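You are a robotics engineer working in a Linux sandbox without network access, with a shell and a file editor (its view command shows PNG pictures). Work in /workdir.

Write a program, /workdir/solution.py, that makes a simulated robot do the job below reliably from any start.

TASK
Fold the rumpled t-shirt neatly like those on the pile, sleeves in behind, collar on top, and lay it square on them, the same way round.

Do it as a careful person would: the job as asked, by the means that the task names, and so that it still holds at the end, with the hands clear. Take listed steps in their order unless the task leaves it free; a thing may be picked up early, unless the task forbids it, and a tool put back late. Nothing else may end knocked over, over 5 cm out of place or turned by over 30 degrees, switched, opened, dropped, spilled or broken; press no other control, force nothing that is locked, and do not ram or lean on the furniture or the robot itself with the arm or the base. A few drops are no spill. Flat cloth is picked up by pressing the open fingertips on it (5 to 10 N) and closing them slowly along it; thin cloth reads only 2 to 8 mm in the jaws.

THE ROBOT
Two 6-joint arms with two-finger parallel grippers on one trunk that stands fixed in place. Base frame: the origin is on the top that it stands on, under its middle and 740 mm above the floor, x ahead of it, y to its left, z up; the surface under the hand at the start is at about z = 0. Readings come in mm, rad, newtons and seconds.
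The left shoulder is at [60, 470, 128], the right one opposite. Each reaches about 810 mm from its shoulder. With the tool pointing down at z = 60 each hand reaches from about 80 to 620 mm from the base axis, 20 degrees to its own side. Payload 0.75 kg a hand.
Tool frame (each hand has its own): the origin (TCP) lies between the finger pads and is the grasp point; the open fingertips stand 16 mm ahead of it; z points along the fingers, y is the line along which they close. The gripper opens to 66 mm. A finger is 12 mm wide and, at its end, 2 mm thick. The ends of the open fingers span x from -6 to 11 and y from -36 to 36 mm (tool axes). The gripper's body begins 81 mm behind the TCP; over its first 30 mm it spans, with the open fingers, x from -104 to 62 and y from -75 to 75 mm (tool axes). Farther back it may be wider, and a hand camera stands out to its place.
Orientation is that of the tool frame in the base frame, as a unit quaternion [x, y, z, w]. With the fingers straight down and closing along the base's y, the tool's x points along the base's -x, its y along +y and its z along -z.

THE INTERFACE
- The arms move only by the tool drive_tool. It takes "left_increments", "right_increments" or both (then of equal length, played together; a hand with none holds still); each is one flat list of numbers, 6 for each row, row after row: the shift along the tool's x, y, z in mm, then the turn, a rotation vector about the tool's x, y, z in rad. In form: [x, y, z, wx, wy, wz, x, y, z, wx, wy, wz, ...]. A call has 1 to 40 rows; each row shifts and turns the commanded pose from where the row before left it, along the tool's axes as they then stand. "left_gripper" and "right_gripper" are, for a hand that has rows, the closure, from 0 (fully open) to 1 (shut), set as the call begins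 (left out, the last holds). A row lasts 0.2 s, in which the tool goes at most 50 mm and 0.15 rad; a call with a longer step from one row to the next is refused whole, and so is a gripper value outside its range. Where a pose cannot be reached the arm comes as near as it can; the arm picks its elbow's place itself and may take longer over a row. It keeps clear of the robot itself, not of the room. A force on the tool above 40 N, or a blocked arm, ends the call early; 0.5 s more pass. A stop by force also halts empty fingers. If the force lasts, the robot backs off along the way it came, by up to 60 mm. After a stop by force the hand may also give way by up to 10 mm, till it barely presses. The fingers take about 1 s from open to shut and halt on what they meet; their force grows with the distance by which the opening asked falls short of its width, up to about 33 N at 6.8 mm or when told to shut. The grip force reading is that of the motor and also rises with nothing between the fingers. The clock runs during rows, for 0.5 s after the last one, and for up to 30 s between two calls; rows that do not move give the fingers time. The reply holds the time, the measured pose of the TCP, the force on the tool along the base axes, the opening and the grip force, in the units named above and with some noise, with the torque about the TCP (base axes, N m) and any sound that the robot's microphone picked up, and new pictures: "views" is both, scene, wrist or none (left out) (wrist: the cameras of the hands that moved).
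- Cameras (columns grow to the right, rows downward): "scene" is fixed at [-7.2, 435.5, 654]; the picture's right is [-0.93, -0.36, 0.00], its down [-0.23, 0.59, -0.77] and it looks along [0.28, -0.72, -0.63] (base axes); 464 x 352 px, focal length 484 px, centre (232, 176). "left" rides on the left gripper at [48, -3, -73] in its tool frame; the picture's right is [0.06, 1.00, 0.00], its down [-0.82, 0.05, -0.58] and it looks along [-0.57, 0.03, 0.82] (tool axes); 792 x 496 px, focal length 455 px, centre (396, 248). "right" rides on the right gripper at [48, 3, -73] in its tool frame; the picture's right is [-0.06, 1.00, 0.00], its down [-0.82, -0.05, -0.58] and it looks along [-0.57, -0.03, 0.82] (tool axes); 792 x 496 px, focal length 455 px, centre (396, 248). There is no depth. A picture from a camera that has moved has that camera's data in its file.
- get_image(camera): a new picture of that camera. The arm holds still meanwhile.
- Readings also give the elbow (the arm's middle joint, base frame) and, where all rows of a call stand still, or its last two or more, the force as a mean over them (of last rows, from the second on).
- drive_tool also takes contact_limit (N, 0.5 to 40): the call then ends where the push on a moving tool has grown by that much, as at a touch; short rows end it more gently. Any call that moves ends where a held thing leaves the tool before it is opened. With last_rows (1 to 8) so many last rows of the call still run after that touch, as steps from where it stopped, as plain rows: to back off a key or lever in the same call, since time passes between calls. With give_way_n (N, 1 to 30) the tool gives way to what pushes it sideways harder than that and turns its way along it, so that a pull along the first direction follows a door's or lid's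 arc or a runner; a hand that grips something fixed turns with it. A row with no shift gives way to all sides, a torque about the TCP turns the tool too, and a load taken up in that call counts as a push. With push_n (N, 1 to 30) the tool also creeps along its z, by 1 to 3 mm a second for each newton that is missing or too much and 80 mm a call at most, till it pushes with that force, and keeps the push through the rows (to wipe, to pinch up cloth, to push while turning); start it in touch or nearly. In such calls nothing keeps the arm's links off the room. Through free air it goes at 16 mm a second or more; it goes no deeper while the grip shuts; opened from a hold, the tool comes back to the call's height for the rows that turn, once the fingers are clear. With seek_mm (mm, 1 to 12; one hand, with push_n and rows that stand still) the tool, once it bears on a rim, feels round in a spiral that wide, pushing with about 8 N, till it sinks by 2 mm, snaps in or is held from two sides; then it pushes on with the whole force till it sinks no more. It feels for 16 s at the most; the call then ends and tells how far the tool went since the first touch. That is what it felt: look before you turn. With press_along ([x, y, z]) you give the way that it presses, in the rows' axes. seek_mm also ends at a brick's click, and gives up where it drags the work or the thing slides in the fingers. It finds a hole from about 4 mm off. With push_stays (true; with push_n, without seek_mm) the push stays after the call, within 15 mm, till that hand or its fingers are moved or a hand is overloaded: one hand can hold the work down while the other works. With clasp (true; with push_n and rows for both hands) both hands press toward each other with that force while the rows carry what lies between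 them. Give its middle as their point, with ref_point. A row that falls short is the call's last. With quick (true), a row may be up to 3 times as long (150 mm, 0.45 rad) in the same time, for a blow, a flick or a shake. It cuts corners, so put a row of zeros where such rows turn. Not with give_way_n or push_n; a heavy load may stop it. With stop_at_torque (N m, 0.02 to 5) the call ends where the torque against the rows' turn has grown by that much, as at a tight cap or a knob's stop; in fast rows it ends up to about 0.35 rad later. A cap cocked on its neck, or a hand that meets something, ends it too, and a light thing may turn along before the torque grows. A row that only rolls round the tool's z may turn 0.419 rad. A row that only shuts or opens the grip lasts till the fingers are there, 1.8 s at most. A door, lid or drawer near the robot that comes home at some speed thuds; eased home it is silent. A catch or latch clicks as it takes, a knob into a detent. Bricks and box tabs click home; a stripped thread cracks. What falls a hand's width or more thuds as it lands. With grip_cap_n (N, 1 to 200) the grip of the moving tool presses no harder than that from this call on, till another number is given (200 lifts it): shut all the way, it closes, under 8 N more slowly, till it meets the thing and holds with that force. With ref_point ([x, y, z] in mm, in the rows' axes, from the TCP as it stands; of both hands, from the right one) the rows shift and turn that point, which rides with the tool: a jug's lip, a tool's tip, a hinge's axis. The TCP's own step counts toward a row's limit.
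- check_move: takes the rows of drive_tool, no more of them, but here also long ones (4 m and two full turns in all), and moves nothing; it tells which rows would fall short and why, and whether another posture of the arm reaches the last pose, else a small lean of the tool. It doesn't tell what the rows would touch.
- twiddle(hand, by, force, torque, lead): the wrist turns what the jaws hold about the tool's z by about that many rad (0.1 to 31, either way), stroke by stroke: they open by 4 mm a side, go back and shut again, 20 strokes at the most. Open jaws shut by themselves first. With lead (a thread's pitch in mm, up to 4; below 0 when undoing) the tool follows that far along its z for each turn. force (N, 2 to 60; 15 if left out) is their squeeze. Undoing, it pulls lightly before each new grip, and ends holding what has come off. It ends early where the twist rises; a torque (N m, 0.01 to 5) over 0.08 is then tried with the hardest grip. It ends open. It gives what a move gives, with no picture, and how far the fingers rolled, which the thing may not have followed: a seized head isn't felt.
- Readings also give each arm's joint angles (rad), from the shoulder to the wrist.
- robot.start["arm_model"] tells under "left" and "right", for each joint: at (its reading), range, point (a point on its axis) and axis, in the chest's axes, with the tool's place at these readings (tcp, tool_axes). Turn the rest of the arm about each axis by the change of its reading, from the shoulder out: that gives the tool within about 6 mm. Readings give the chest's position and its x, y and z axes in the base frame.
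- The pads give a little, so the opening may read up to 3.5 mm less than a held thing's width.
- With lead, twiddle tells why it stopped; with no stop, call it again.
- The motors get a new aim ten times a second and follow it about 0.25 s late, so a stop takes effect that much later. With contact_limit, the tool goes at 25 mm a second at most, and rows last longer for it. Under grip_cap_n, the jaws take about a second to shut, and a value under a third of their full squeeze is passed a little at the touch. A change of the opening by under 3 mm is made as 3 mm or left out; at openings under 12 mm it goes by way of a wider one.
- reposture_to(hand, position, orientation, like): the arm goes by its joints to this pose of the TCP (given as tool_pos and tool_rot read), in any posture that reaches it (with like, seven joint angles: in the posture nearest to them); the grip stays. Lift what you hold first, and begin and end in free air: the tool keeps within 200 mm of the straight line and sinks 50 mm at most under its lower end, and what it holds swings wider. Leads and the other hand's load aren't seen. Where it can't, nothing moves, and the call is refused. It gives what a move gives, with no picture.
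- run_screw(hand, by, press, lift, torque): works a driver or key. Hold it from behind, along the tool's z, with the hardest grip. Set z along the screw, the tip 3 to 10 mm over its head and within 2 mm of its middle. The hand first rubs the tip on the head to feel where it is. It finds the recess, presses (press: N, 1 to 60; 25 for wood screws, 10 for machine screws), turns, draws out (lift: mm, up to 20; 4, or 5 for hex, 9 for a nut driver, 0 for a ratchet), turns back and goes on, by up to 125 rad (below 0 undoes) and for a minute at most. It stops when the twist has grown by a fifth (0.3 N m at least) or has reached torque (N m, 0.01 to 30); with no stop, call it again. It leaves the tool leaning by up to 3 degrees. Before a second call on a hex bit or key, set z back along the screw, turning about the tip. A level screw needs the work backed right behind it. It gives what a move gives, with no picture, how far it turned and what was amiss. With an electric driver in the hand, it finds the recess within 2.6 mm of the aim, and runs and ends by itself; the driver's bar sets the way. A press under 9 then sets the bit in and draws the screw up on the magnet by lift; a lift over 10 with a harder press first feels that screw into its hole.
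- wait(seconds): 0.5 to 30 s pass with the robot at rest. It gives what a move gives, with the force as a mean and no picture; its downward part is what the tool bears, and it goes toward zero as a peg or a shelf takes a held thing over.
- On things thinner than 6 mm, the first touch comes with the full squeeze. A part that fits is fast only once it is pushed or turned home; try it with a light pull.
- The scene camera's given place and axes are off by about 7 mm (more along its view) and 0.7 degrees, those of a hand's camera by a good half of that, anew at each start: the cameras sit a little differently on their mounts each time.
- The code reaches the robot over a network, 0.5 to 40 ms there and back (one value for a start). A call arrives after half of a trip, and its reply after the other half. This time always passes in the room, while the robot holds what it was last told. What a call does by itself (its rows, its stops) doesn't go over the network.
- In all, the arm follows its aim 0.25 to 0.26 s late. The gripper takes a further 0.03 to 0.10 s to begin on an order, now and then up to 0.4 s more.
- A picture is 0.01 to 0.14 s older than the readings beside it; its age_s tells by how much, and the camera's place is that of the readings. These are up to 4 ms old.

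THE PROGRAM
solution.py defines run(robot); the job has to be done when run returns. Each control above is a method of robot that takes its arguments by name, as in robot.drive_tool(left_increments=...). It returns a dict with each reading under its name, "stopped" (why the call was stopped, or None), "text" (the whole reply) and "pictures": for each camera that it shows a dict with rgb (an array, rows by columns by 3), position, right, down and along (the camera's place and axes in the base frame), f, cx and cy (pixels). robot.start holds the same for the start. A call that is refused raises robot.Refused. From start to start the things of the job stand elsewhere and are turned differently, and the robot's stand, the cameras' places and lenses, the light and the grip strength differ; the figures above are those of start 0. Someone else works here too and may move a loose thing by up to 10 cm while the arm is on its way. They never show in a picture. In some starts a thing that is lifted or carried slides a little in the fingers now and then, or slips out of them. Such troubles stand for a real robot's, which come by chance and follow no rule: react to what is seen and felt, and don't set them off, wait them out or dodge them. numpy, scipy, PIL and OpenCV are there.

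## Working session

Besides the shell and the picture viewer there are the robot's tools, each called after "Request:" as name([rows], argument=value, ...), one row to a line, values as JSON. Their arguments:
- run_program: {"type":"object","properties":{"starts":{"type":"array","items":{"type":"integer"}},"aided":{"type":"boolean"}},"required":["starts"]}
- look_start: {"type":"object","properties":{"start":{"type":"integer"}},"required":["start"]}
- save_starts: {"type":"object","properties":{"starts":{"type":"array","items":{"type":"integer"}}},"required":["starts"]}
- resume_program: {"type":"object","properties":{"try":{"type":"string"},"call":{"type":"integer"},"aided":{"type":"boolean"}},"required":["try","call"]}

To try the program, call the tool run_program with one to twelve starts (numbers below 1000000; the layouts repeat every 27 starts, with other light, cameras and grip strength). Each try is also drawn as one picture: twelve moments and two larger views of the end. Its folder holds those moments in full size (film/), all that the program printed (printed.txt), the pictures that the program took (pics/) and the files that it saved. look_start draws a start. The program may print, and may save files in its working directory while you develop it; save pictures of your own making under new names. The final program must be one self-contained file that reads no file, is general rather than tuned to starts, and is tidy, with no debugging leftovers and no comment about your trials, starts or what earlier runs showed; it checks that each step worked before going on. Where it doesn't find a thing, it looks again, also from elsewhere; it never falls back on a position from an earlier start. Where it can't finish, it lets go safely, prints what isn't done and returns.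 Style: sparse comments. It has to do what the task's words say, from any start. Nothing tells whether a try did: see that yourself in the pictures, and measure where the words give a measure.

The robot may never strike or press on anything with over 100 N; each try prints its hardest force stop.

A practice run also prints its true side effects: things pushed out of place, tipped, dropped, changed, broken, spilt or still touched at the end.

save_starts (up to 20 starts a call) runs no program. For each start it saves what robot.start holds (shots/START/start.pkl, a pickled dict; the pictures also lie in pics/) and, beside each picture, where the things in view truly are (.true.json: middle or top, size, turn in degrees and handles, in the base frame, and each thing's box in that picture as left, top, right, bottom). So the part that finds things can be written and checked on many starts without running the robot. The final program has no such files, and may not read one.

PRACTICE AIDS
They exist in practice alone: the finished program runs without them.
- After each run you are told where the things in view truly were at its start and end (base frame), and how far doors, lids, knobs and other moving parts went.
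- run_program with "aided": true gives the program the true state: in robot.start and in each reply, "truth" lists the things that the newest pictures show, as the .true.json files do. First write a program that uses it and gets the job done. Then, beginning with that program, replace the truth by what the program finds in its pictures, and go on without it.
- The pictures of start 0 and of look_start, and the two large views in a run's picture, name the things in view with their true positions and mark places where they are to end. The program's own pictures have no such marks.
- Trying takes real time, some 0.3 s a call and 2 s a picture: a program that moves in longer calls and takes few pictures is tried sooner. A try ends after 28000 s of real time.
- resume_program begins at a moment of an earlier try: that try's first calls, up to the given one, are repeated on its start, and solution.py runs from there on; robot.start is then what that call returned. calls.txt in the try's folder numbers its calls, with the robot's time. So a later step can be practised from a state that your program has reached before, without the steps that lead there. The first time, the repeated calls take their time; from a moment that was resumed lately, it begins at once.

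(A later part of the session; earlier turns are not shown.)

```bash
cd /workdir && ls && wc -l src/*.py && cat src/motion.py
```

```text
__pycache__
exp
mk.sh
pics
runs
shots
solution.py
src
src_011
src_014
src_019
src_022
src_023
start0
tools
view
   77 src/debug.py
  256 src/hands.py
  244 src/job.py
  305 src/motion.py
  115 src/shape.py
  278 src/vision.py
 1275 total
import contextlib
import copy
import itertools
import math
import re

import cv2
import numpy as np
from scipy import ndimage, optimize
from scipy.spatial.transform import Rotation as Rot

UP = np.array([0.0, 0.0, 1.0])
TIP = 16.0
QUARTER = math.pi / 2
# The hand as balls in the tool's frame: x, y, z and radius.
HAND = np.array([(0, 0, 0, 14), (0, 15, -42, 18), (0, -15, -42, 18), (0, 55, -95, 26), (0, -55, -95, 26),
                 (0, 0, -100, 30), (0, 0, -150, 38), (0, 0, -200, 45), (50, 0, -78, 16), (-55, 0, -105, 18),
                 (-96, 0, -112, 28)], float)
# The forearm as balls: share of the way from the wrist to the elbow, and radius.
FOREARM = np.array([(0.2, 42), (0.4, 38), (0.6, 38), (0.8, 38)])
RADII = np.r_[HAND[:, 3], FOREARM[:, 1]]


class Trouble(Exception):
    pass


def expect(condition, trouble):
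    if not condition:
        raise Trouble(trouble)


def unit(v):
    v = np.asarray(v, float)
    return v / (np.linalg.norm(v) + 1e-12)


def wrap(a):
    return (a + math.pi) % (2 * math.pi) - math.pi


def heading(v):
    return math.atan2(v[1], v[0])


def ray(a):
    return np.array([math.cos(a), math.sin(a)])


def at(xy, z):
    return np.array([xy[0], xy[1], z], float)


def rz(a):
    c, s = math.cos(a), math.sin(a)
    return np.array([[c, -s, 0], [s, c, 0], [0, 0, 1.0]])


def ry(a):
    c, s = math.cos(a), math.sin(a)
    return np.array([[c, 0, s], [0, 1.0, 0], [-s, 0, c]])


def tilt(lean, toward):
    """The turn that makes downward fingers point toward a heading."""
    return rz(toward) @ ry(-lean) @ rz(-toward)


def tool_axes(yaw, lean=0.0, toward=0.0):
    """Fingers down, closing across the heading yaw, then leant."""
    return rz(toward) @ ry(-lean) @ rz(yaw - toward) * (-1, 1, -1)


def pose_of(mark):
    """A mark holds the fingertips' place, the hand's yaw, and its lean as a vector in the table's plane."""
    R = tool_axes(mark[3], math.hypot(mark[4], mark[5]), heading(mark[4:]))
    return mark[:3] - TIP * R[:, 2], R


def mark(xy, z, yaw=0.0, lean=(0.0, 0.0)):
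    return np.array([xy[0], xy[1], z, yaw, *lean], float)


class Arm:
    """One arm. Its poses are true ones: the joints' errors are taken off on the way to the motors."""

    BEND = 0.196
    SWING = 1.3

    def __init__(self, name, start):
        model = start["arm_model"][name]
        points = np.array(model["point"], float)
        self.name = name
        self.side = 1.0 if points[1, 1] > 0 else -1.0
        self.shoulder = points[1] + np.array(start["chest position"], float)
        self.upper = np.linalg.norm(points[3] - points[1])
        self.fore = np.linalg.norm(points[5] - points[3])
        self.hand = np.linalg.norm(np.array(model["tcp"]) - points[5])
        self.limits = np.array(model["range"], float)[[0, 1, 3, 4, 5, 6]]
        self.error = np.zeros(12)
        self.view = self.fingers = self.blind = None
        self.wall, self.pile = 1e3, None
        self.read(start)
        self.sync()

    def read(self, reply):
        self.reading = (np.array(reply[self.name + "_tool_pos"], float),
                        Rot.from_quat(reply[self.name + "_tool_rot"]).as_matrix())
        self.pos, self.rot = self.true(*self.reading)
        self.width = reply[self.name + "_gripper_width"]
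        self.force = np.array(reply[self.name + "_force"], float)

    def sync(self):
        self.p, self.R, self.adrift = self.pos.copy(), self.rot.copy(), True

    def correct(self, error):
        sent = self.motor(self.p, self.R)
        self.error = np.array(error)
        self.p, self.R = self.true(*sent)
        self.pos, self.rot = self.true(*self.reading)

    def true(self, p, R):
        return self.pose(self.joints(p, R) + self.error[:6])

    def motor(self, p, R):
        return self.pose(self.joints(p, R) - self.error[:6])

    def bearing(self, p):
        return heading(np.asarray(p)[:2] - self.shoulder[:2])

    def joints(self, p, R):
        w = p - self.hand * R[:, 2] - self.shoulder
        a, b = self.upper, self.fore
        d = np.clip(np.linalg.norm(w), 50, a + b - 1e-3)
        first = math.atan2(math.hypot(w[0], w[1]), w[2]) - math.acos((a * a + d * d - b * b) / (2 * a * d))
        elbow = math.pi - math.acos((a * a + b * b - d * d) / (2 * a * b))
        M = (rz(heading(w)) @ ry(first + elbow)).T @ R
        return np.array([heading(w), first - self.BEND, elbow + self.BEND, math.atan2(M[1, 2], M[0, 2]),
                         math.acos(np.clip(M[2, 2], -1, 1)), math.atan2(M[2, 1], -M[2, 0])])

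    def pose(self, q):
        first, pitch = q[1] + self.BEND, q[1] + q[2]
        R = rz(q[0]) @ ry(pitch) @ rz(q[3]) @ ry(q[4]) @ rz(q[5])
        w = rz(q[0]) @ (self.upper * ry(first)[:, 2] + self.fore * ry(pitch)[:, 2])
        return self.shoulder + w + self.hand * R[:, 2], R

    def balls(self, p, R):
        q, wrist = self.joints(p, R), p - self.hand * R[:, 2]
        elbow = self.shoulder + self.upper * rz(q[0]) @ ry(q[1] + self.BEND)[:, 2]
        return np.vstack([p + HAND[:, :3] @ R.T, wrist + FOREARM[:, :1] * (elbow - wrist)])

    def strain(self, p, R, yaw=None):
        """By how much the pose passes each bound of the arm and the room, in rad or in 100 mm."""
        q = self.joints(p, R) - self.error[:6]
        if yaw is not None:
            q[5] = q[0] - yaw + wrap(q[5] - q[0] + yaw)
        balls, size = p + HAND[:, :3] @ R.T, HAND[:, 3]
        low = balls[:, 2] - size
        floor = self.pile.top * np.clip(1 - self.pile.outside(balls[:, :2]) / 40, 0, 1) if self.pile else 0.0
        off = np.linalg.norm(balls[:, :2] - self.shoulder[:2], axis=1)
        column = np.hypot(off, np.maximum(balls[:, 2] - 140, 0)) - size
        foot = np.hypot(np.maximum(off - 70, 0), np.maximum(balls[:, 2] - 49, 0)) - 0.7 * size
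        wrist = p - self.hand * R[:, 2] - self.shoulder
        room = [np.linalg.norm(wrist) - (self.upper + self.fore - 16), 75 - np.linalg.norm(wrist[:2]),
                (balls[:, 0] + size).max() - (self.wall - 14), (floor + 6 - low)[1:].max(),
                62 - column.min(), 74 - foot.min(), (42 + size - np.linalg.norm(balls[:, :2], axis=1)).max()]
        return np.maximum(np.r_[np.array(room) / 100, self.limits[:, 0] + 0.1 - q, q - self.limits[:, 1] + 0.1,
                                0.3 - q[4], abs(q[3]) - 1.4, 4 * (abs(q[0]) - self.SWING)], 0)

    def reaches(self, p, R):
        return self.strain(np.asarray(p, float), R).max() < 0.03

    def mark(self):
        z, bearing = self.R[:, 2], self.bearing(self.p)
        lean = math.acos(np.clip(-z[2], -1, 1))
        yaw = heading(-(tilt(-lean, heading(z)) @ self.R)[:, 0])
        roll = bearing - self.joints(self.p, self.R)[5]
        return np.r_[self.p + TIP * z, roll + wrap(yaw - roll), lean * unit(z[:2])]

    def swing(self, start, end):
        """Poses along a straight line in the joints."""
        q0, q1 = self.joints(*start), self.joints(*end)
        return [self.pose(q0 + (q1 - q0) * share) for share in np.linspace(0, 1, 13)]


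def gap(poses):
    """The free room between the two arms, given the pose of each."""
    a, b = (arm.balls(*pose[:2]) for arm, pose in poses.items())
    return (np.linalg.norm(a[:, None] - b, axis=2) - RADII[:, None] - RADII).min()


def hides(balls, eye, points):
    """Which points an arm's balls hide from the eye."""
    rays = points - eye
    rays /= np.linalg.norm(rays, axis=1, keepdims=True)
    ahead = np.maximum(rays @ (balls - eye).T, 0)
    return (((balls - eye) ** 2).sum(1) - ahead ** 2 < (RADII + 15) ** 2).any(1)


def settle(wanted, before=None, level=False, strict=True):
    """The marks nearest to the wanted ones that the arms can hold together, and what the changes cost.

    Only yaw and lean are changed. With level, the slant of the line between a hand's fingertips is kept."""
    arms = list(wanted)

    def marks(x):
        return {arm: wanted[arm] + np.r_[0, 0, 0, change] for arm, change in zip(arms, x.reshape(-1, 3))}

    def faults(x):
        poses = {arm: (*pose_of(m), m[3]) for arm, m in marks(x).items()}
        near = [max(0.0, 14 - gap(poses)) / 100] if len(arms) > 1 else []
        return np.concatenate([arm.strain(*pose) for arm, pose in poses.items()] + [near])

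    def misfit(x, weight):
        slant = [4.0 * level * (m[4:] @ ray(m[3] + QUARTER) - wanted[arm][4:] @ ray(wanted[arm][3] + QUARTER))
                 for arm, m in marks(x).items()]
        return np.r_[x * np.tile((1.0 + level, 1, 1), len(arms)), slant, 0.5 * (x - start), weight * faults(x)]

    x = start = np.zeros(3 * len(arms)) if before is None else before
    for weight in (15, 40, 100):
        fit = optimize.least_squares(misfit, x + 0.01, method="lm", ftol=3e-3, xtol=3e-3, max_nfev=20 * len(x), args=(weight,))
        x = fit.x
        if faults(x).max() < 0.025 or not strict:
            return marks(x), x, fit.cost
    raise Trouble(" and ".join(f"the {arm.name} hand cannot get to {np.round(wanted[arm][:3])}" for arm in arms))


def resample(path, shares):
    """Poses at the given (fractional) indices of a list of poses."""
    out = []
    for s in shares:
        i = min(int(s), len(path) - 2)
        (p0, R0), (p1, R1) = path[i], path[i + 1]
        turn = Rot.from_matrix(R0.T @ R1).as_rotvec()
        out.append((p0 + (p1 - p0) * (s - i), R0 @ Rot.from_rotvec(turn * (s - i)).as_matrix()))
    return out


def rows_of(path):
    rows = []
    for (p0, R0), (p1, R1) in zip(path, path[1:]):
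        rows += [*(R0.T @ (p1 - p0)), *Rot.from_matrix(R0.T @ R1).as_rotvec()]
    return [round(float(v), 5) for v in rows]


class Rig:
    def __init__(self, robot):
        self.robot = robot
        self.left, self.right = Arm("left", robot.start), Arm("right", robot.start)
        self.last = robot.start

    def take(self, reply):
        self.last = reply
        for arm in (self.left, self.right):
            arm.read(reply)
        return reply

    def move(self, paths, step=40.0, turn=0.135, rest=0, **options):
        """Leads each arm through its poses; all arms start and end together. True if it got there."""
        paths = {arm: [(arm.p, arm.R)] + [(np.asarray(p, float), R) for p, R in way] for arm, way in paths.items()}
        n = max(len(way) for way in paths.values()) - 1
        even = {arm: resample(way, np.linspace(0, len(way) - 1, n + 1)) for arm, way in paths.items()}
        cost = np.zeros(n)
        for way in even.values():
            for i, ((p0, R0), (p1, R1)) in enumerate(zip(way, way[1:])):
                angle = Rot.from_matrix(R0.T @ R1).magnitude()
                cost[i] = max(cost[i], np.linalg.norm(p1 - p0) / step, angle / turn, 1e-6)
        clock = np.concatenate([[0], np.cumsum(cost)])
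        shares = np.interp(np.linspace(0, clock[-1], int(math.ceil(clock[-1])) + 1), clock, np.arange(n + 1))
        return self.play({arm: resample(way, shares) + [way[-1]] * rest for arm, way in even.items()}, **options)

    def play(self, paths, grip=None, **options):
        """Plays paths of one pose a row; the first pose of each is where the arm was last sent."""
        count = len(next(iter(paths.values()))) - 1
        for first in range(0, count, 40):
            call = dict(options)
            for arm, way in paths.items():
                call[arm.name + "_increments"] = rows_of([arm.motor(*pose) for pose in way[first:first + 41]])
                if grip is not None:
                    call[arm.name + "_gripper"] = grip
            reply = self.take(self.robot.drive_tool(**call))
            short = {key.split()[0]: int(re.search(r"\d+", str(text))[0])
                     for key, text in reply.items() if "out of reach" in key}
            for arm, way in paths.items():
                arm.p, arm.R = way[min(first + min(short.values(), default=40), count)]
                if reply["stopped"] or arm.name in short or (short and np.linalg.norm(arm.p - arm.pos) > 25):
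                    arm.sync()
                elif "push_n" in options:
                    # A push leaves the command a little beyond what the fingers touch.
                    arm.p = arm.p + ((arm.pos - arm.p) @ arm.R[:, 2] + 5) * arm.R[:, 2]
            if short or reply["stopped"]:
                return False
        return True

    def hold(self, arms, rows=1, **options):
        return self.play({arm: [(arm.p, arm.R)] * (rows + 1) for arm in arms}, **options)

    def anchor(self, arm):
        """Gives the arm its pose outright, since a stop leaves its command in doubt."""
        p, R = arm.motor(arm.p, arm.R)
        with contextlib.suppress(self.robot.Refused):
            self.take(self.robot.reposture_to(hand=arm.name, position=p.round(1).tolist(),
                                              orientation=Rot.from_matrix(R).as_quat().round(5).tolist(),
                                              like=list(self.last[arm.name + "_joint angles"])))
            arm.adrift = False
```

```bash
cd /workdir && cat src/vision.py
```

```text
CELL = 2.0
ORIGIN = np.array([-40.0, -560.0])
SHAPE = (345, 610)
GRID = np.stack(np.meshgrid(*[ORIGIN[k] + CELL * np.arange(SHAPE[k]) for k in (0, 1)], indexing="ij"), -1)


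def disc(radius):
    return cv2.getStructuringElement(cv2.MORPH_ELLIPSE, (2 * int(radius) + 1,) * 2)


def grown(mask, radius):
    change = cv2.dilate if radius > 0 else cv2.erode
    return change(mask.astype(np.uint8), disc(abs(radius))) > 0


def blobs(mask, least=1):
    """The connected parts of a mask, the largest first."""
    _, labels, stats, _ = cv2.connectedComponentsWithStats(mask.astype(np.uint8))
    areas = stats[1:, cv2.CC_STAT_AREA]
    return [labels == k + 1 for k in np.argsort(-areas) if areas[k] >= least]


def outline(mask):
    contour = max(cv2.findContours(mask.astype(np.uint8), cv2.RETR_EXTERNAL, cv2.CHAIN_APPROX_NONE)[0], key=len)
    return ORIGIN + CELL * contour[:, 0, ::-1]


def filled(points):
    mask = np.zeros(SHAPE, np.uint8)
    cells = (np.asarray(points) - ORIGIN) / CELL
    cv2.fillPoly(mask, [np.round(cells[:, ::-1] * 16).astype(np.int32)], 1, shift=4)
    return mask > 0


def hull_of(mask):
    return filled(cv2.convexHull(GRID[mask].astype(np.float32))[:, 0])


def inward(mask, xy):
    """The way from a point toward the cloth around it."""
    near = GRID[mask & (np.linalg.norm(GRID - xy, axis=2) < 50)]
    return unit(near.mean(0) - xy) if len(near) else np.zeros(2)


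def sample(field, points):
    cells = (np.asarray(points, float) - ORIGIN) / CELL
    return ndimage.map_coordinates(field.astype(np.float32), np.moveaxis(np.atleast_2d(cells), -1, 0),
                                   order=1, mode="nearest")


def depth_in(mask):
    """Distance from the mask's edge in mm, positive inside."""
    inside, outside = (cv2.distanceTransform(m.astype(np.uint8), cv2.DIST_L2, 5) for m in (mask, ~mask))
    return CELL * np.where(mask, inside - 0.5, 0.5 - outside)


class View:
    """A picture with its camera, its pixels sorted into table, cloth and print."""

    def __init__(self, picture, arm=None):
        self.rgb = np.ascontiguousarray(picture["rgb"])
        self.f, self.centre = picture["f"], np.array([picture["cx"], picture["cy"]], float)
        self.told = (np.array(picture["position"], float),
                     np.column_stack([picture["right"], picture["down"], picture["along"]]).astype(float))
        self.arm = arm
        if arm:
            p, R = arm.reading
            self.q = arm.joints(p, R)
            self.mount = (R.T @ (self.told[0] - p), R.T @ self.told[1])
        self.aim(arm.error if arm else np.zeros(6))
        self.sort()

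    def aim(self, error):
        shift, turn = error[-6:-3], Rot.from_rotvec(error[-3:]).as_matrix()
        if self.arm:
            p, R = self.arm.pose(self.q + error[:6])
            self.place, self.axes = p + R @ (self.mount[0] + shift), R @ turn @ self.mount[1]
        else:
            self.place, self.axes = self.told[0] + shift, turn @ self.told[1]

    def sort(self):
        r, g, b = np.moveaxis(np.log(cv2.GaussianBlur(self.rgb.astype(np.float32), (0, 0), 1.0) + 6), -1, 0)
        warm, green, light = r - b, g - (r + b) / 2, np.exp(np.maximum(np.maximum(r, g), b))
        free = ~self.arm.fingers if self.arm and self.arm.fingers is not None else np.ones(r.shape, bool)
        self.cloth = free & (warm > 0.55) & (r - g > 0.12) & (green > -0.08) & (light > 62)
        vivid = free & ((green > 0.3) & (warm < 0.2) | (green < -0.3) & (warm < 0.7)) & (light > 70)
        self.print = grown(grown(vivid, -2), 2)
        self.table = free & (warm < -0.12) & (light > 45) & ~self.print

    def pixels(self, points):
        d = (np.asarray(points, float) - self.place) @ self.axes
        return self.centre + self.f * d[..., :2] / np.maximum(d[..., 2:], 1e-3)

    def ground(self, pixels, z=0.0):
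        pixels = np.asarray(pixels, float)
        d = np.concatenate([(pixels - self.centre) / self.f, np.ones(pixels.shape[:-1] + (1,))], -1) @ self.axes.T
        return (self.place + d * ((z - self.place[2]) / d[..., 2:]))[..., :2]

    def plan(self, image, z=0.0):
        """The image as it would lie on the level z, on the grid."""
        lens = np.array([[self.f, 0, self.centre[0] - 0.5], [0, self.f, self.centre[1] - 0.5], [0, 0, 1]])
        cells = np.column_stack([[0, CELL, 0], [CELL, 0, 0], at(ORIGIN, z) - self.place])
        out = cv2.warpPerspective(image.astype(np.float32), lens @ self.axes.T @ cells, SHAPE[::-1],
                                  flags=cv2.INTER_LINEAR | cv2.WARP_INVERSE_MAP)
        return out > 0.5 if image.dtype == bool else out

    def specks(self):
        """Marks on the table: rows of x, y, pixel column, pixel row and colour."""
        bare = grown(grown(self.table, 5), -9) & ~grown(ndimage.binary_fill_holes(grown(self.cloth, 6)), 2)
        weight = self.plan(bare).astype(np.float32)
        blur = max(0.5, 0.3 * CELL * self.f / self.place[2])
        tone = np.log(self.plan(cv2.GaussianBlur(self.rgb, (0, 0), blur)) + 8) * weight[..., None]
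        fine, coarse = (cv2.GaussianBlur(tone, (0, 0), s) / (cv2.GaussianBlur(weight, (0, 0), s)[..., None] + 1e-4)
                        for s in (0.8, 3.0))
        detail = (fine - coarse) * weight[..., None]
        size = np.linalg.norm(detail, axis=2)
        grain = cv2.GaussianBlur(np.minimum(size, 0.06), (0, 0), 9) / (cv2.GaussianBlur(weight, (0, 0), 9) + 1e-4)
        peaks = (size == ndimage.maximum_filter(size, 5)) & (size > np.maximum(4 * grain, 0.04)) & grown(weight, -2)
        found = []
        for i, j in sorted(zip(*np.nonzero(peaks[3:-3, 3:-3])), key=lambda c: -size[c[0] + 3, c[1] + 3]):
            colour, peak = unit(detail[i + 3, j + 3]), size[i + 3, j + 3]
            spot = np.maximum(detail[i:i + 7, j:j + 7] @ colour / peak - 0.4, 0)
            if max(spot[[0, -1]].max(), spot[:, [0, -1]].max()) < 0.1:
                xy = ORIGIN + CELL * (np.array([i, j]) + ndimage.center_of_mass(spot))
                found.append([*xy, *self.pixels(at(xy, 0)), *colour])
        return np.array(found[:60]).reshape(-1, 7)


def same_specks(a, b):
    """Index pairs of the specks that a small shift and turn lay on each other."""
    za, zb = a[:, 0] + 1j * a[:, 1], b[:, 0] + 1j * b[:, 1]
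    i, j = np.nonzero((np.abs(za[:, None] - zb) < 95) & (a[:, 4:] @ b[:, 4:].T > 0.85))
    best = np.zeros(len(i), bool)
    for k in range(len(i)):
        da, db = za[i] - za[i[k]], zb[j] - zb[j[k]]
        turns = db[k:] / (da[k:] + 1e-9)
        turns = turns[(np.abs(da[k:]) > 30) & (np.abs(da[k:]) < 250) & (np.abs(turns - 1) < 0.2)]
        if len(turns):
            fits = np.abs(turns[:, None] * da - db) < 2.5 + 0.015 * np.abs(da)
            best = max(best, fits[np.argmax(fits.sum(1))], key=np.sum)
    i, j = i[best], j[best]
    return (i, j) if min(len(set(i)), len(set(j))) >= 6 else (i[:0], j[:0])


def calibrate(views, arms):
    """Finds the errors of the joints and cameras that make the views agree; returns the agreeing specks of each arm."""
    marks = [view.specks() for view in views]
    links = [(m, n, marks[m][i, 2:4], marks[n][j, 2:4]) for m in range(len(views)) for n in range(m)
             for i, j in [same_specks(marks[m], marks[n])] if len(i)]
    if not links:
        return [0] * len(arms)
    hand = np.r_[np.radians([1, 0.7, 0.7, 2.5, 2, 2]), [3.0] * 3, np.radians([0.35] * 3)]
    spread = np.r_[hand, hand, [5.0] * 3, np.radians([0.5] * 3)]
    part = {arms[0]: slice(0, 12), arms[1]: slice(12, 24), None: slice(24, 30)}

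    def gaps(x):
        for view in views:
            view.aim((x * spread)[part[view.arm]])
        return np.concatenate([views[m].ground(a) - views[n].ground(b) for m, n, a, b in links])

    def misfit(x, scale):
        apart = gaps(x)
        square = (apart ** 2).sum(1, keepdims=True) + 1e-9
        return np.r_[(apart * np.sqrt(np.log1p(square / scale ** 2) / square)).ravel(), x]

    x = np.zeros(30)
    for scale in (12.0, 4.0, 1.5):
        x = optimize.least_squares(misfit, x, args=(scale,), max_nfev=12).x
    agree = np.linalg.norm(gaps(x), axis=1) < 3
    for arm in arms:
        arm.correct((x * spread)[part[arm]])
    return [int((agree & np.concatenate([[arm in (views[m].arm, views[n].arm)] * len(a) for m, n, a, _ in links])).sum())
            for arm in arms]


def find_fingers(views):
    """The pixels of a hand's camera that its open fingers hide."""
    light = np.max([cv2.GaussianBlur(view.rgb[..., 2], (0, 0), 2) for view in views], axis=0)
    hidden = ~np.any([view.table & (view.rgb[..., 2] > 70) for view in views], axis=0) & (light < 110)
    hidden[:hidden.shape[0] // 6] = False
    return grown(grown(grown(hidden, -3), 18), -11)


def footprint(views, z=4.0, wall=1e3):
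    """Where some view sees cloth on the level z, and none the table."""
    cloth = np.any([view.plan(view.cloth | view.print, z) for view in views], axis=0)
    table = np.any([view.plan(view.table, z) for view in views], axis=0)
    mask = grown(grown(cloth & ~table & (GRID[..., 0] < wall), 2), -2)
    return grown(grown(ndimage.binary_fill_holes(mask), -1), 1)


def find_wall(views):
    """How far ahead the table ends."""
    table = np.any([view.plan(view.table) for view in views], axis=0)
    return float(np.percentile(np.where(table, GRID[..., 0], 0).max(0)[130:480], 40))


class Slab:
    """A flat rectangle: its middle, the heading of its collar end, its length, width and height."""

    def __init__(self, centre, yaw, length, width, top=0.0):
        self.centre, self.yaw, self.length, self.width, self.top = np.array(centre), yaw, length, width, top

    def place(self, along, across=0.0):
        return self.centre + along * ray(self.yaw) + across * ray(self.yaw + QUARTER)

    def local(self, points):
        return (np.asarray(points) - self.centre) @ rz(self.yaw)[:2, :2]

    def outside(self, points):
        return np.linalg.norm(np.maximum(np.abs(self.local(points)) - (self.length / 2, self.width / 2), 0), axis=-1)

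    def corners(self, margin=0.0):
        return np.array([self.place(a * (self.length / 2 + margin), b * (self.width / 2 + margin))
                         for a, b in ((1, 1), (1, -1), (-1, -1), (-1, 1))])


def fit_slab(mask, seed, yaw):
    """The rectangle that the edges of the mask around the seed follow."""
    slab = Slab(seed, yaw, 120.0, 120.0)
    steps = np.arange(0.0, 220.0)

    def reach(starts, way):
        inside = sample(mask, np.array(starts)[:, None] + steps[:, None] * ray(slab.yaw + way)) > 0.5
        return np.argmin(inside, axis=1)

    for _ in range(4):
        along = np.linspace(-0.38, 0.3, 25) * slab.length
        left, right = (reach([slab.place(a) for a in along], way) for way in (QUARTER, -QUARTER))
        pairs = [(i, j) for i in range(25) for j in range(i + 8, 25)]
        slope = np.median([(edge[j] - edge[i]) / (along[j] - along[i]) for edge in (left, -right) for i, j in pairs])
        starts = [slab.place(0, c) for c in np.linspace(-0.35, 0.35, 25) * slab.width]
        ahead, behind = np.percentile(reach(starts, 0), 85), np.percentile(reach(starts, math.pi), 70)
        left, right = np.median(left - slope * along), np.median(right + slope * along)
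        slab = Slab(slab.place((ahead - behind) / 2, (left - right) / 2), slab.yaw + math.atan(slope),
                    ahead + behind, left + right)
    return slab


def find_print(views, wall, near=None):
    """The print nearest to a place, or else the largest, as a slab; its parallax gives its height."""
    def marks(z):
        return np.sum([view.plan(view.print, z) for view in views], axis=0) * (GRID[..., 0] < wall - 10)

    parts = blobs(grown(grown(marks(45.0) > 0, 14), -14), 600)
    if near is not None:
        parts = sorted(parts, key=lambda part: np.linalg.norm(GRID[part].mean(0) - near))
    if not parts:
        return None
    area = grown(parts[0], 12)
    levels = np.arange(10.0, 126.0, 3.0)
    top = float(max(levels, key=lambda z: (marks(z)[area] ** 2).sum() / (marks(z)[area].sum() + 1)))
    middle, (a, b), angle = cv2.minAreaRect(GRID[(marks(top) > 0) & area].astype(np.float32))
    return Slab(middle, math.radians(angle) + (QUARTER if a > b else 0.0), min(a, b), max(a, b), top)


def find_pile(views, wall, near=None):
    """The top shirt of the pile; its print lies nearer to the fold than to the collar."""
    patch = find_print(views, wall, near)
    if patch is None:
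        return None
    mask = footprint(views, patch.top, wall) | filled(patch.corners())
    slab = fit_slab(mask, patch.centre, patch.yaw)
    if slab.local(patch.centre)[0] > 0:
        slab = fit_slab(mask, patch.centre, patch.yaw + math.pi)
    slab.yaw, slab.top = wrap(slab.yaw), patch.top
    return slab if 0.45 < slab.length / LENGTH < 0.6 and 0.7 < slab.width / slab.length < 0.95 else None


def tip_toward(mask, score, inset=18.0):
    """A grip point just inside the outline's best-scoring point, and the heading in which that tip points."""
    edge = outline(mask)
    tip = edge[np.argmax(ndimage.gaussian_filter1d(score(edge), 2, mode="wrap"))]
    points = GRID[mask]
    way = unit(tip - points[np.linalg.norm(points - tip, axis=1) < 45].mean(0))
    return tip - inset * way, heading(way)
```

```bash
cd /workdir && cat src/shape.py
```

```text
# Half of a flat t-shirt as (across, along from the hem): hem, armpit, cuff's corners, shoulder, collar's corner.
HALF = np.array([(155, 0), (160, 250), (195, 240), (235, 318), (135, 378), (57, 425)], float)
SLEEVELESS = np.array([(155, 0), (140, 250), (137, 290), (133, 335), (128, 382), (57, 425)], float)
PATTERNS = [np.vstack([[(0, 0)], right, [(0, 410)], left[::-1] * (-1, 1)])
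            for right, left in ((HALF, HALF), (HALF, SLEEVELESS), (SLEEVELESS, HALF))]
LENGTH = HALF[-1, 1]
HEM, ARMPIT, UNDERARM, CUFF, SHOULDER, COLLAR, NECK = range(1, 8)


def normal(v):
    """The vector turned a quarter to the right."""
    return np.array([v[1], -v[0]])


def along_edges(corners, count):
    shares = (np.arange(count) / count)[None, :, None]
    return (corners[:, None] * (1 - shares) + np.roll(corners, -1, 0)[:, None] * shares).reshape(-1, 2)


def distance_to(points, corners):
    edges = np.roll(corners, -1, 0) - corners
    d = points[:, None] - corners
    share = np.clip((d * edges).sum(2) / ((edges ** 2).sum(1) + 1e-9), 0, 1)
    return np.linalg.norm(d - share[..., None] * edges, axis=2).min(1)


class Shirt:
    """The pattern laid on an outline, first as it is, then bent to follow it."""

    def __init__(self, mask):
        depth, edge, middle = depth_in(mask), outline(mask)[::5], GRID[mask].mean(0)
        self.mask = mask

        def placed(pose, pattern):
            return pose[:2] + (pattern - (0, 205)) @ rz(math.pi / 2 - pose[2])[:2, :2]

        def gaps(corners):
            return np.r_[sample(depth, along_edges(corners, 6)), distance_to(edge, corners)]

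        starts = sorted(((np.r_[middle, a], pattern) for a in np.arange(0, 6.28, 0.2) for pattern in PATTERNS),
                        key=lambda start: np.abs(gaps(placed(*start))).mean())
        fits = [(optimize.least_squares(lambda pose: gaps(placed(pose, pattern)), pose, loss="soft_l1", f_scale=5,
                                        x_scale=(1, 1, 0.005), max_nfev=15), pattern) for pose, pattern in starts[:6]]
        rigid, self.pattern = min(fits, key=lambda fit: fit[0].cost)
        self.ideal = placed(rigid.x, self.pattern)
        self.cover = mask.sum() * CELL ** 2 / cv2.contourArea(self.pattern.astype(np.float32))

        def bent(x):
            shift = x.reshape(-1, 2)
            return np.r_[gaps(self.ideal + shift), 0.1 * x, 0.3 * (shift - np.roll(shift, 1, 0)).ravel()]

        x = optimize.least_squares(bent, np.zeros(self.pattern.size), loss="soft_l1", f_scale=5, max_nfev=15).x
        self.corners = self.ideal + x.reshape(-1, 2)
        self.misfit = float(np.sqrt((gaps(self.corners) ** 2).mean()))
        self.strain = np.linalg.norm(x.reshape(-1, 2), axis=1)
        self.hem = (self.corners[HEM] + self.corners[-HEM]) / 2
        self.top = (self.corners[COLLAR] + self.corners[-COLLAR]) / 2
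        self.axis = unit(self.top - self.hem)
        self.length = float(np.linalg.norm(self.top - self.hem))

    def has_sleeve(self, side):
        return abs(self.pattern[side * CUFF, 0]) > HALF[0, 0]

    def on_edge(self, corner, toward, distance):
        """The point of the outline that lies so far from one corner toward another."""
        xy, edge = self.corners[corner] + distance * unit(self.corners[toward] - self.corners[corner]), outline(self.mask)
        return edge[np.argmin(np.linalg.norm(edge - xy, axis=1))]

    def width(self, k):
        return float(np.linalg.norm(self.corners[k] - self.corners[-k]))


def find_sides(mask):
    """Side seams in the outline, the best first: hem corner, cuff's corner, heading of the seam, outward way."""
    edge = outline(mask)
    hull = np.sort(cv2.convexHull(edge.astype(np.float32), returnPoints=False).ravel())
    found = []
    for first, last in zip(hull, np.r_[hull[1:], hull[0] + len(edge)]):
        for start, end, way in ((first, last, 1), (last, first, -1)):
            run = edge[np.arange(start - 60 * way, end + 90 * way, way) % len(edge)]
            bay = run[60:-89]
            if len(bay) < 40:
                continue
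            chord = unit(bay[-1] - bay[0])
            depth = np.abs((bay - bay[0]) @ normal(chord))
            notch = int(np.argmax(depth))
            seam = unit(bay[notch] - bay[0])
            out = normal(seam) * np.sign(normal(seam) @ chord)
            before = run[:60 + notch // 2]
            hem = before[np.argmax(before @ (0.8 * out - seam))]
            after = run[60 + notch:]
            cuff = after[np.argmax(after @ (out + 0.35 * seam))]
            length, sleeve = np.linalg.norm(bay[notch] - hem), cuff - bay[notch]
            crooked = np.abs((bay[:notch + 1] - hem) @ normal(unit(bay[notch] - hem))).max()
            error = np.array([(length - 230) / 60, (sleeve @ out - 72) / 38, (sleeve @ seam - 62) / 48, crooked / 30])
            if depth[notch] > 35 and np.abs(error).max() < 1:
                found.append((np.linalg.norm(error), hem, cuff, unit(bay[notch] - hem), out))
    return [side[1:] for side in sorted(found, key=lambda side: side[0])]


def find_strip(mask, axis):
    """The rectangle of a shirt whose sides are folded in, and its widths from the far end to the collar."""
    points = GRID[mask]
    for _ in range(4):
        along, across = points @ axis, points @ normal(axis)
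        rows = np.array([(a, row.min(), row.max()) for a in np.linspace(along.min() + 30, along.max() - 55, 14)
                         for row in [across[np.abs(along - a) < 5]]])
        turned, axis = axis, unit(axis + np.polyfit(rows[:, 0], rows[:, 1:].mean(1), 1)[0] * normal(axis))
    middle, widths = np.median(rows[:, 1:].mean(1)), rows[:, 2] - rows[:, 1] + CELL
    width = float(np.median(widths))
    start = np.median([along[np.abs(across - middle - c) < 5].min() for c in np.linspace(-0.3, 0.3, 7) * width])
    end = np.percentile(along, 99.8)
    return Slab(turned * (start + end) / 2 + normal(turned) * middle, heading(turned), end - start, width), widths
```

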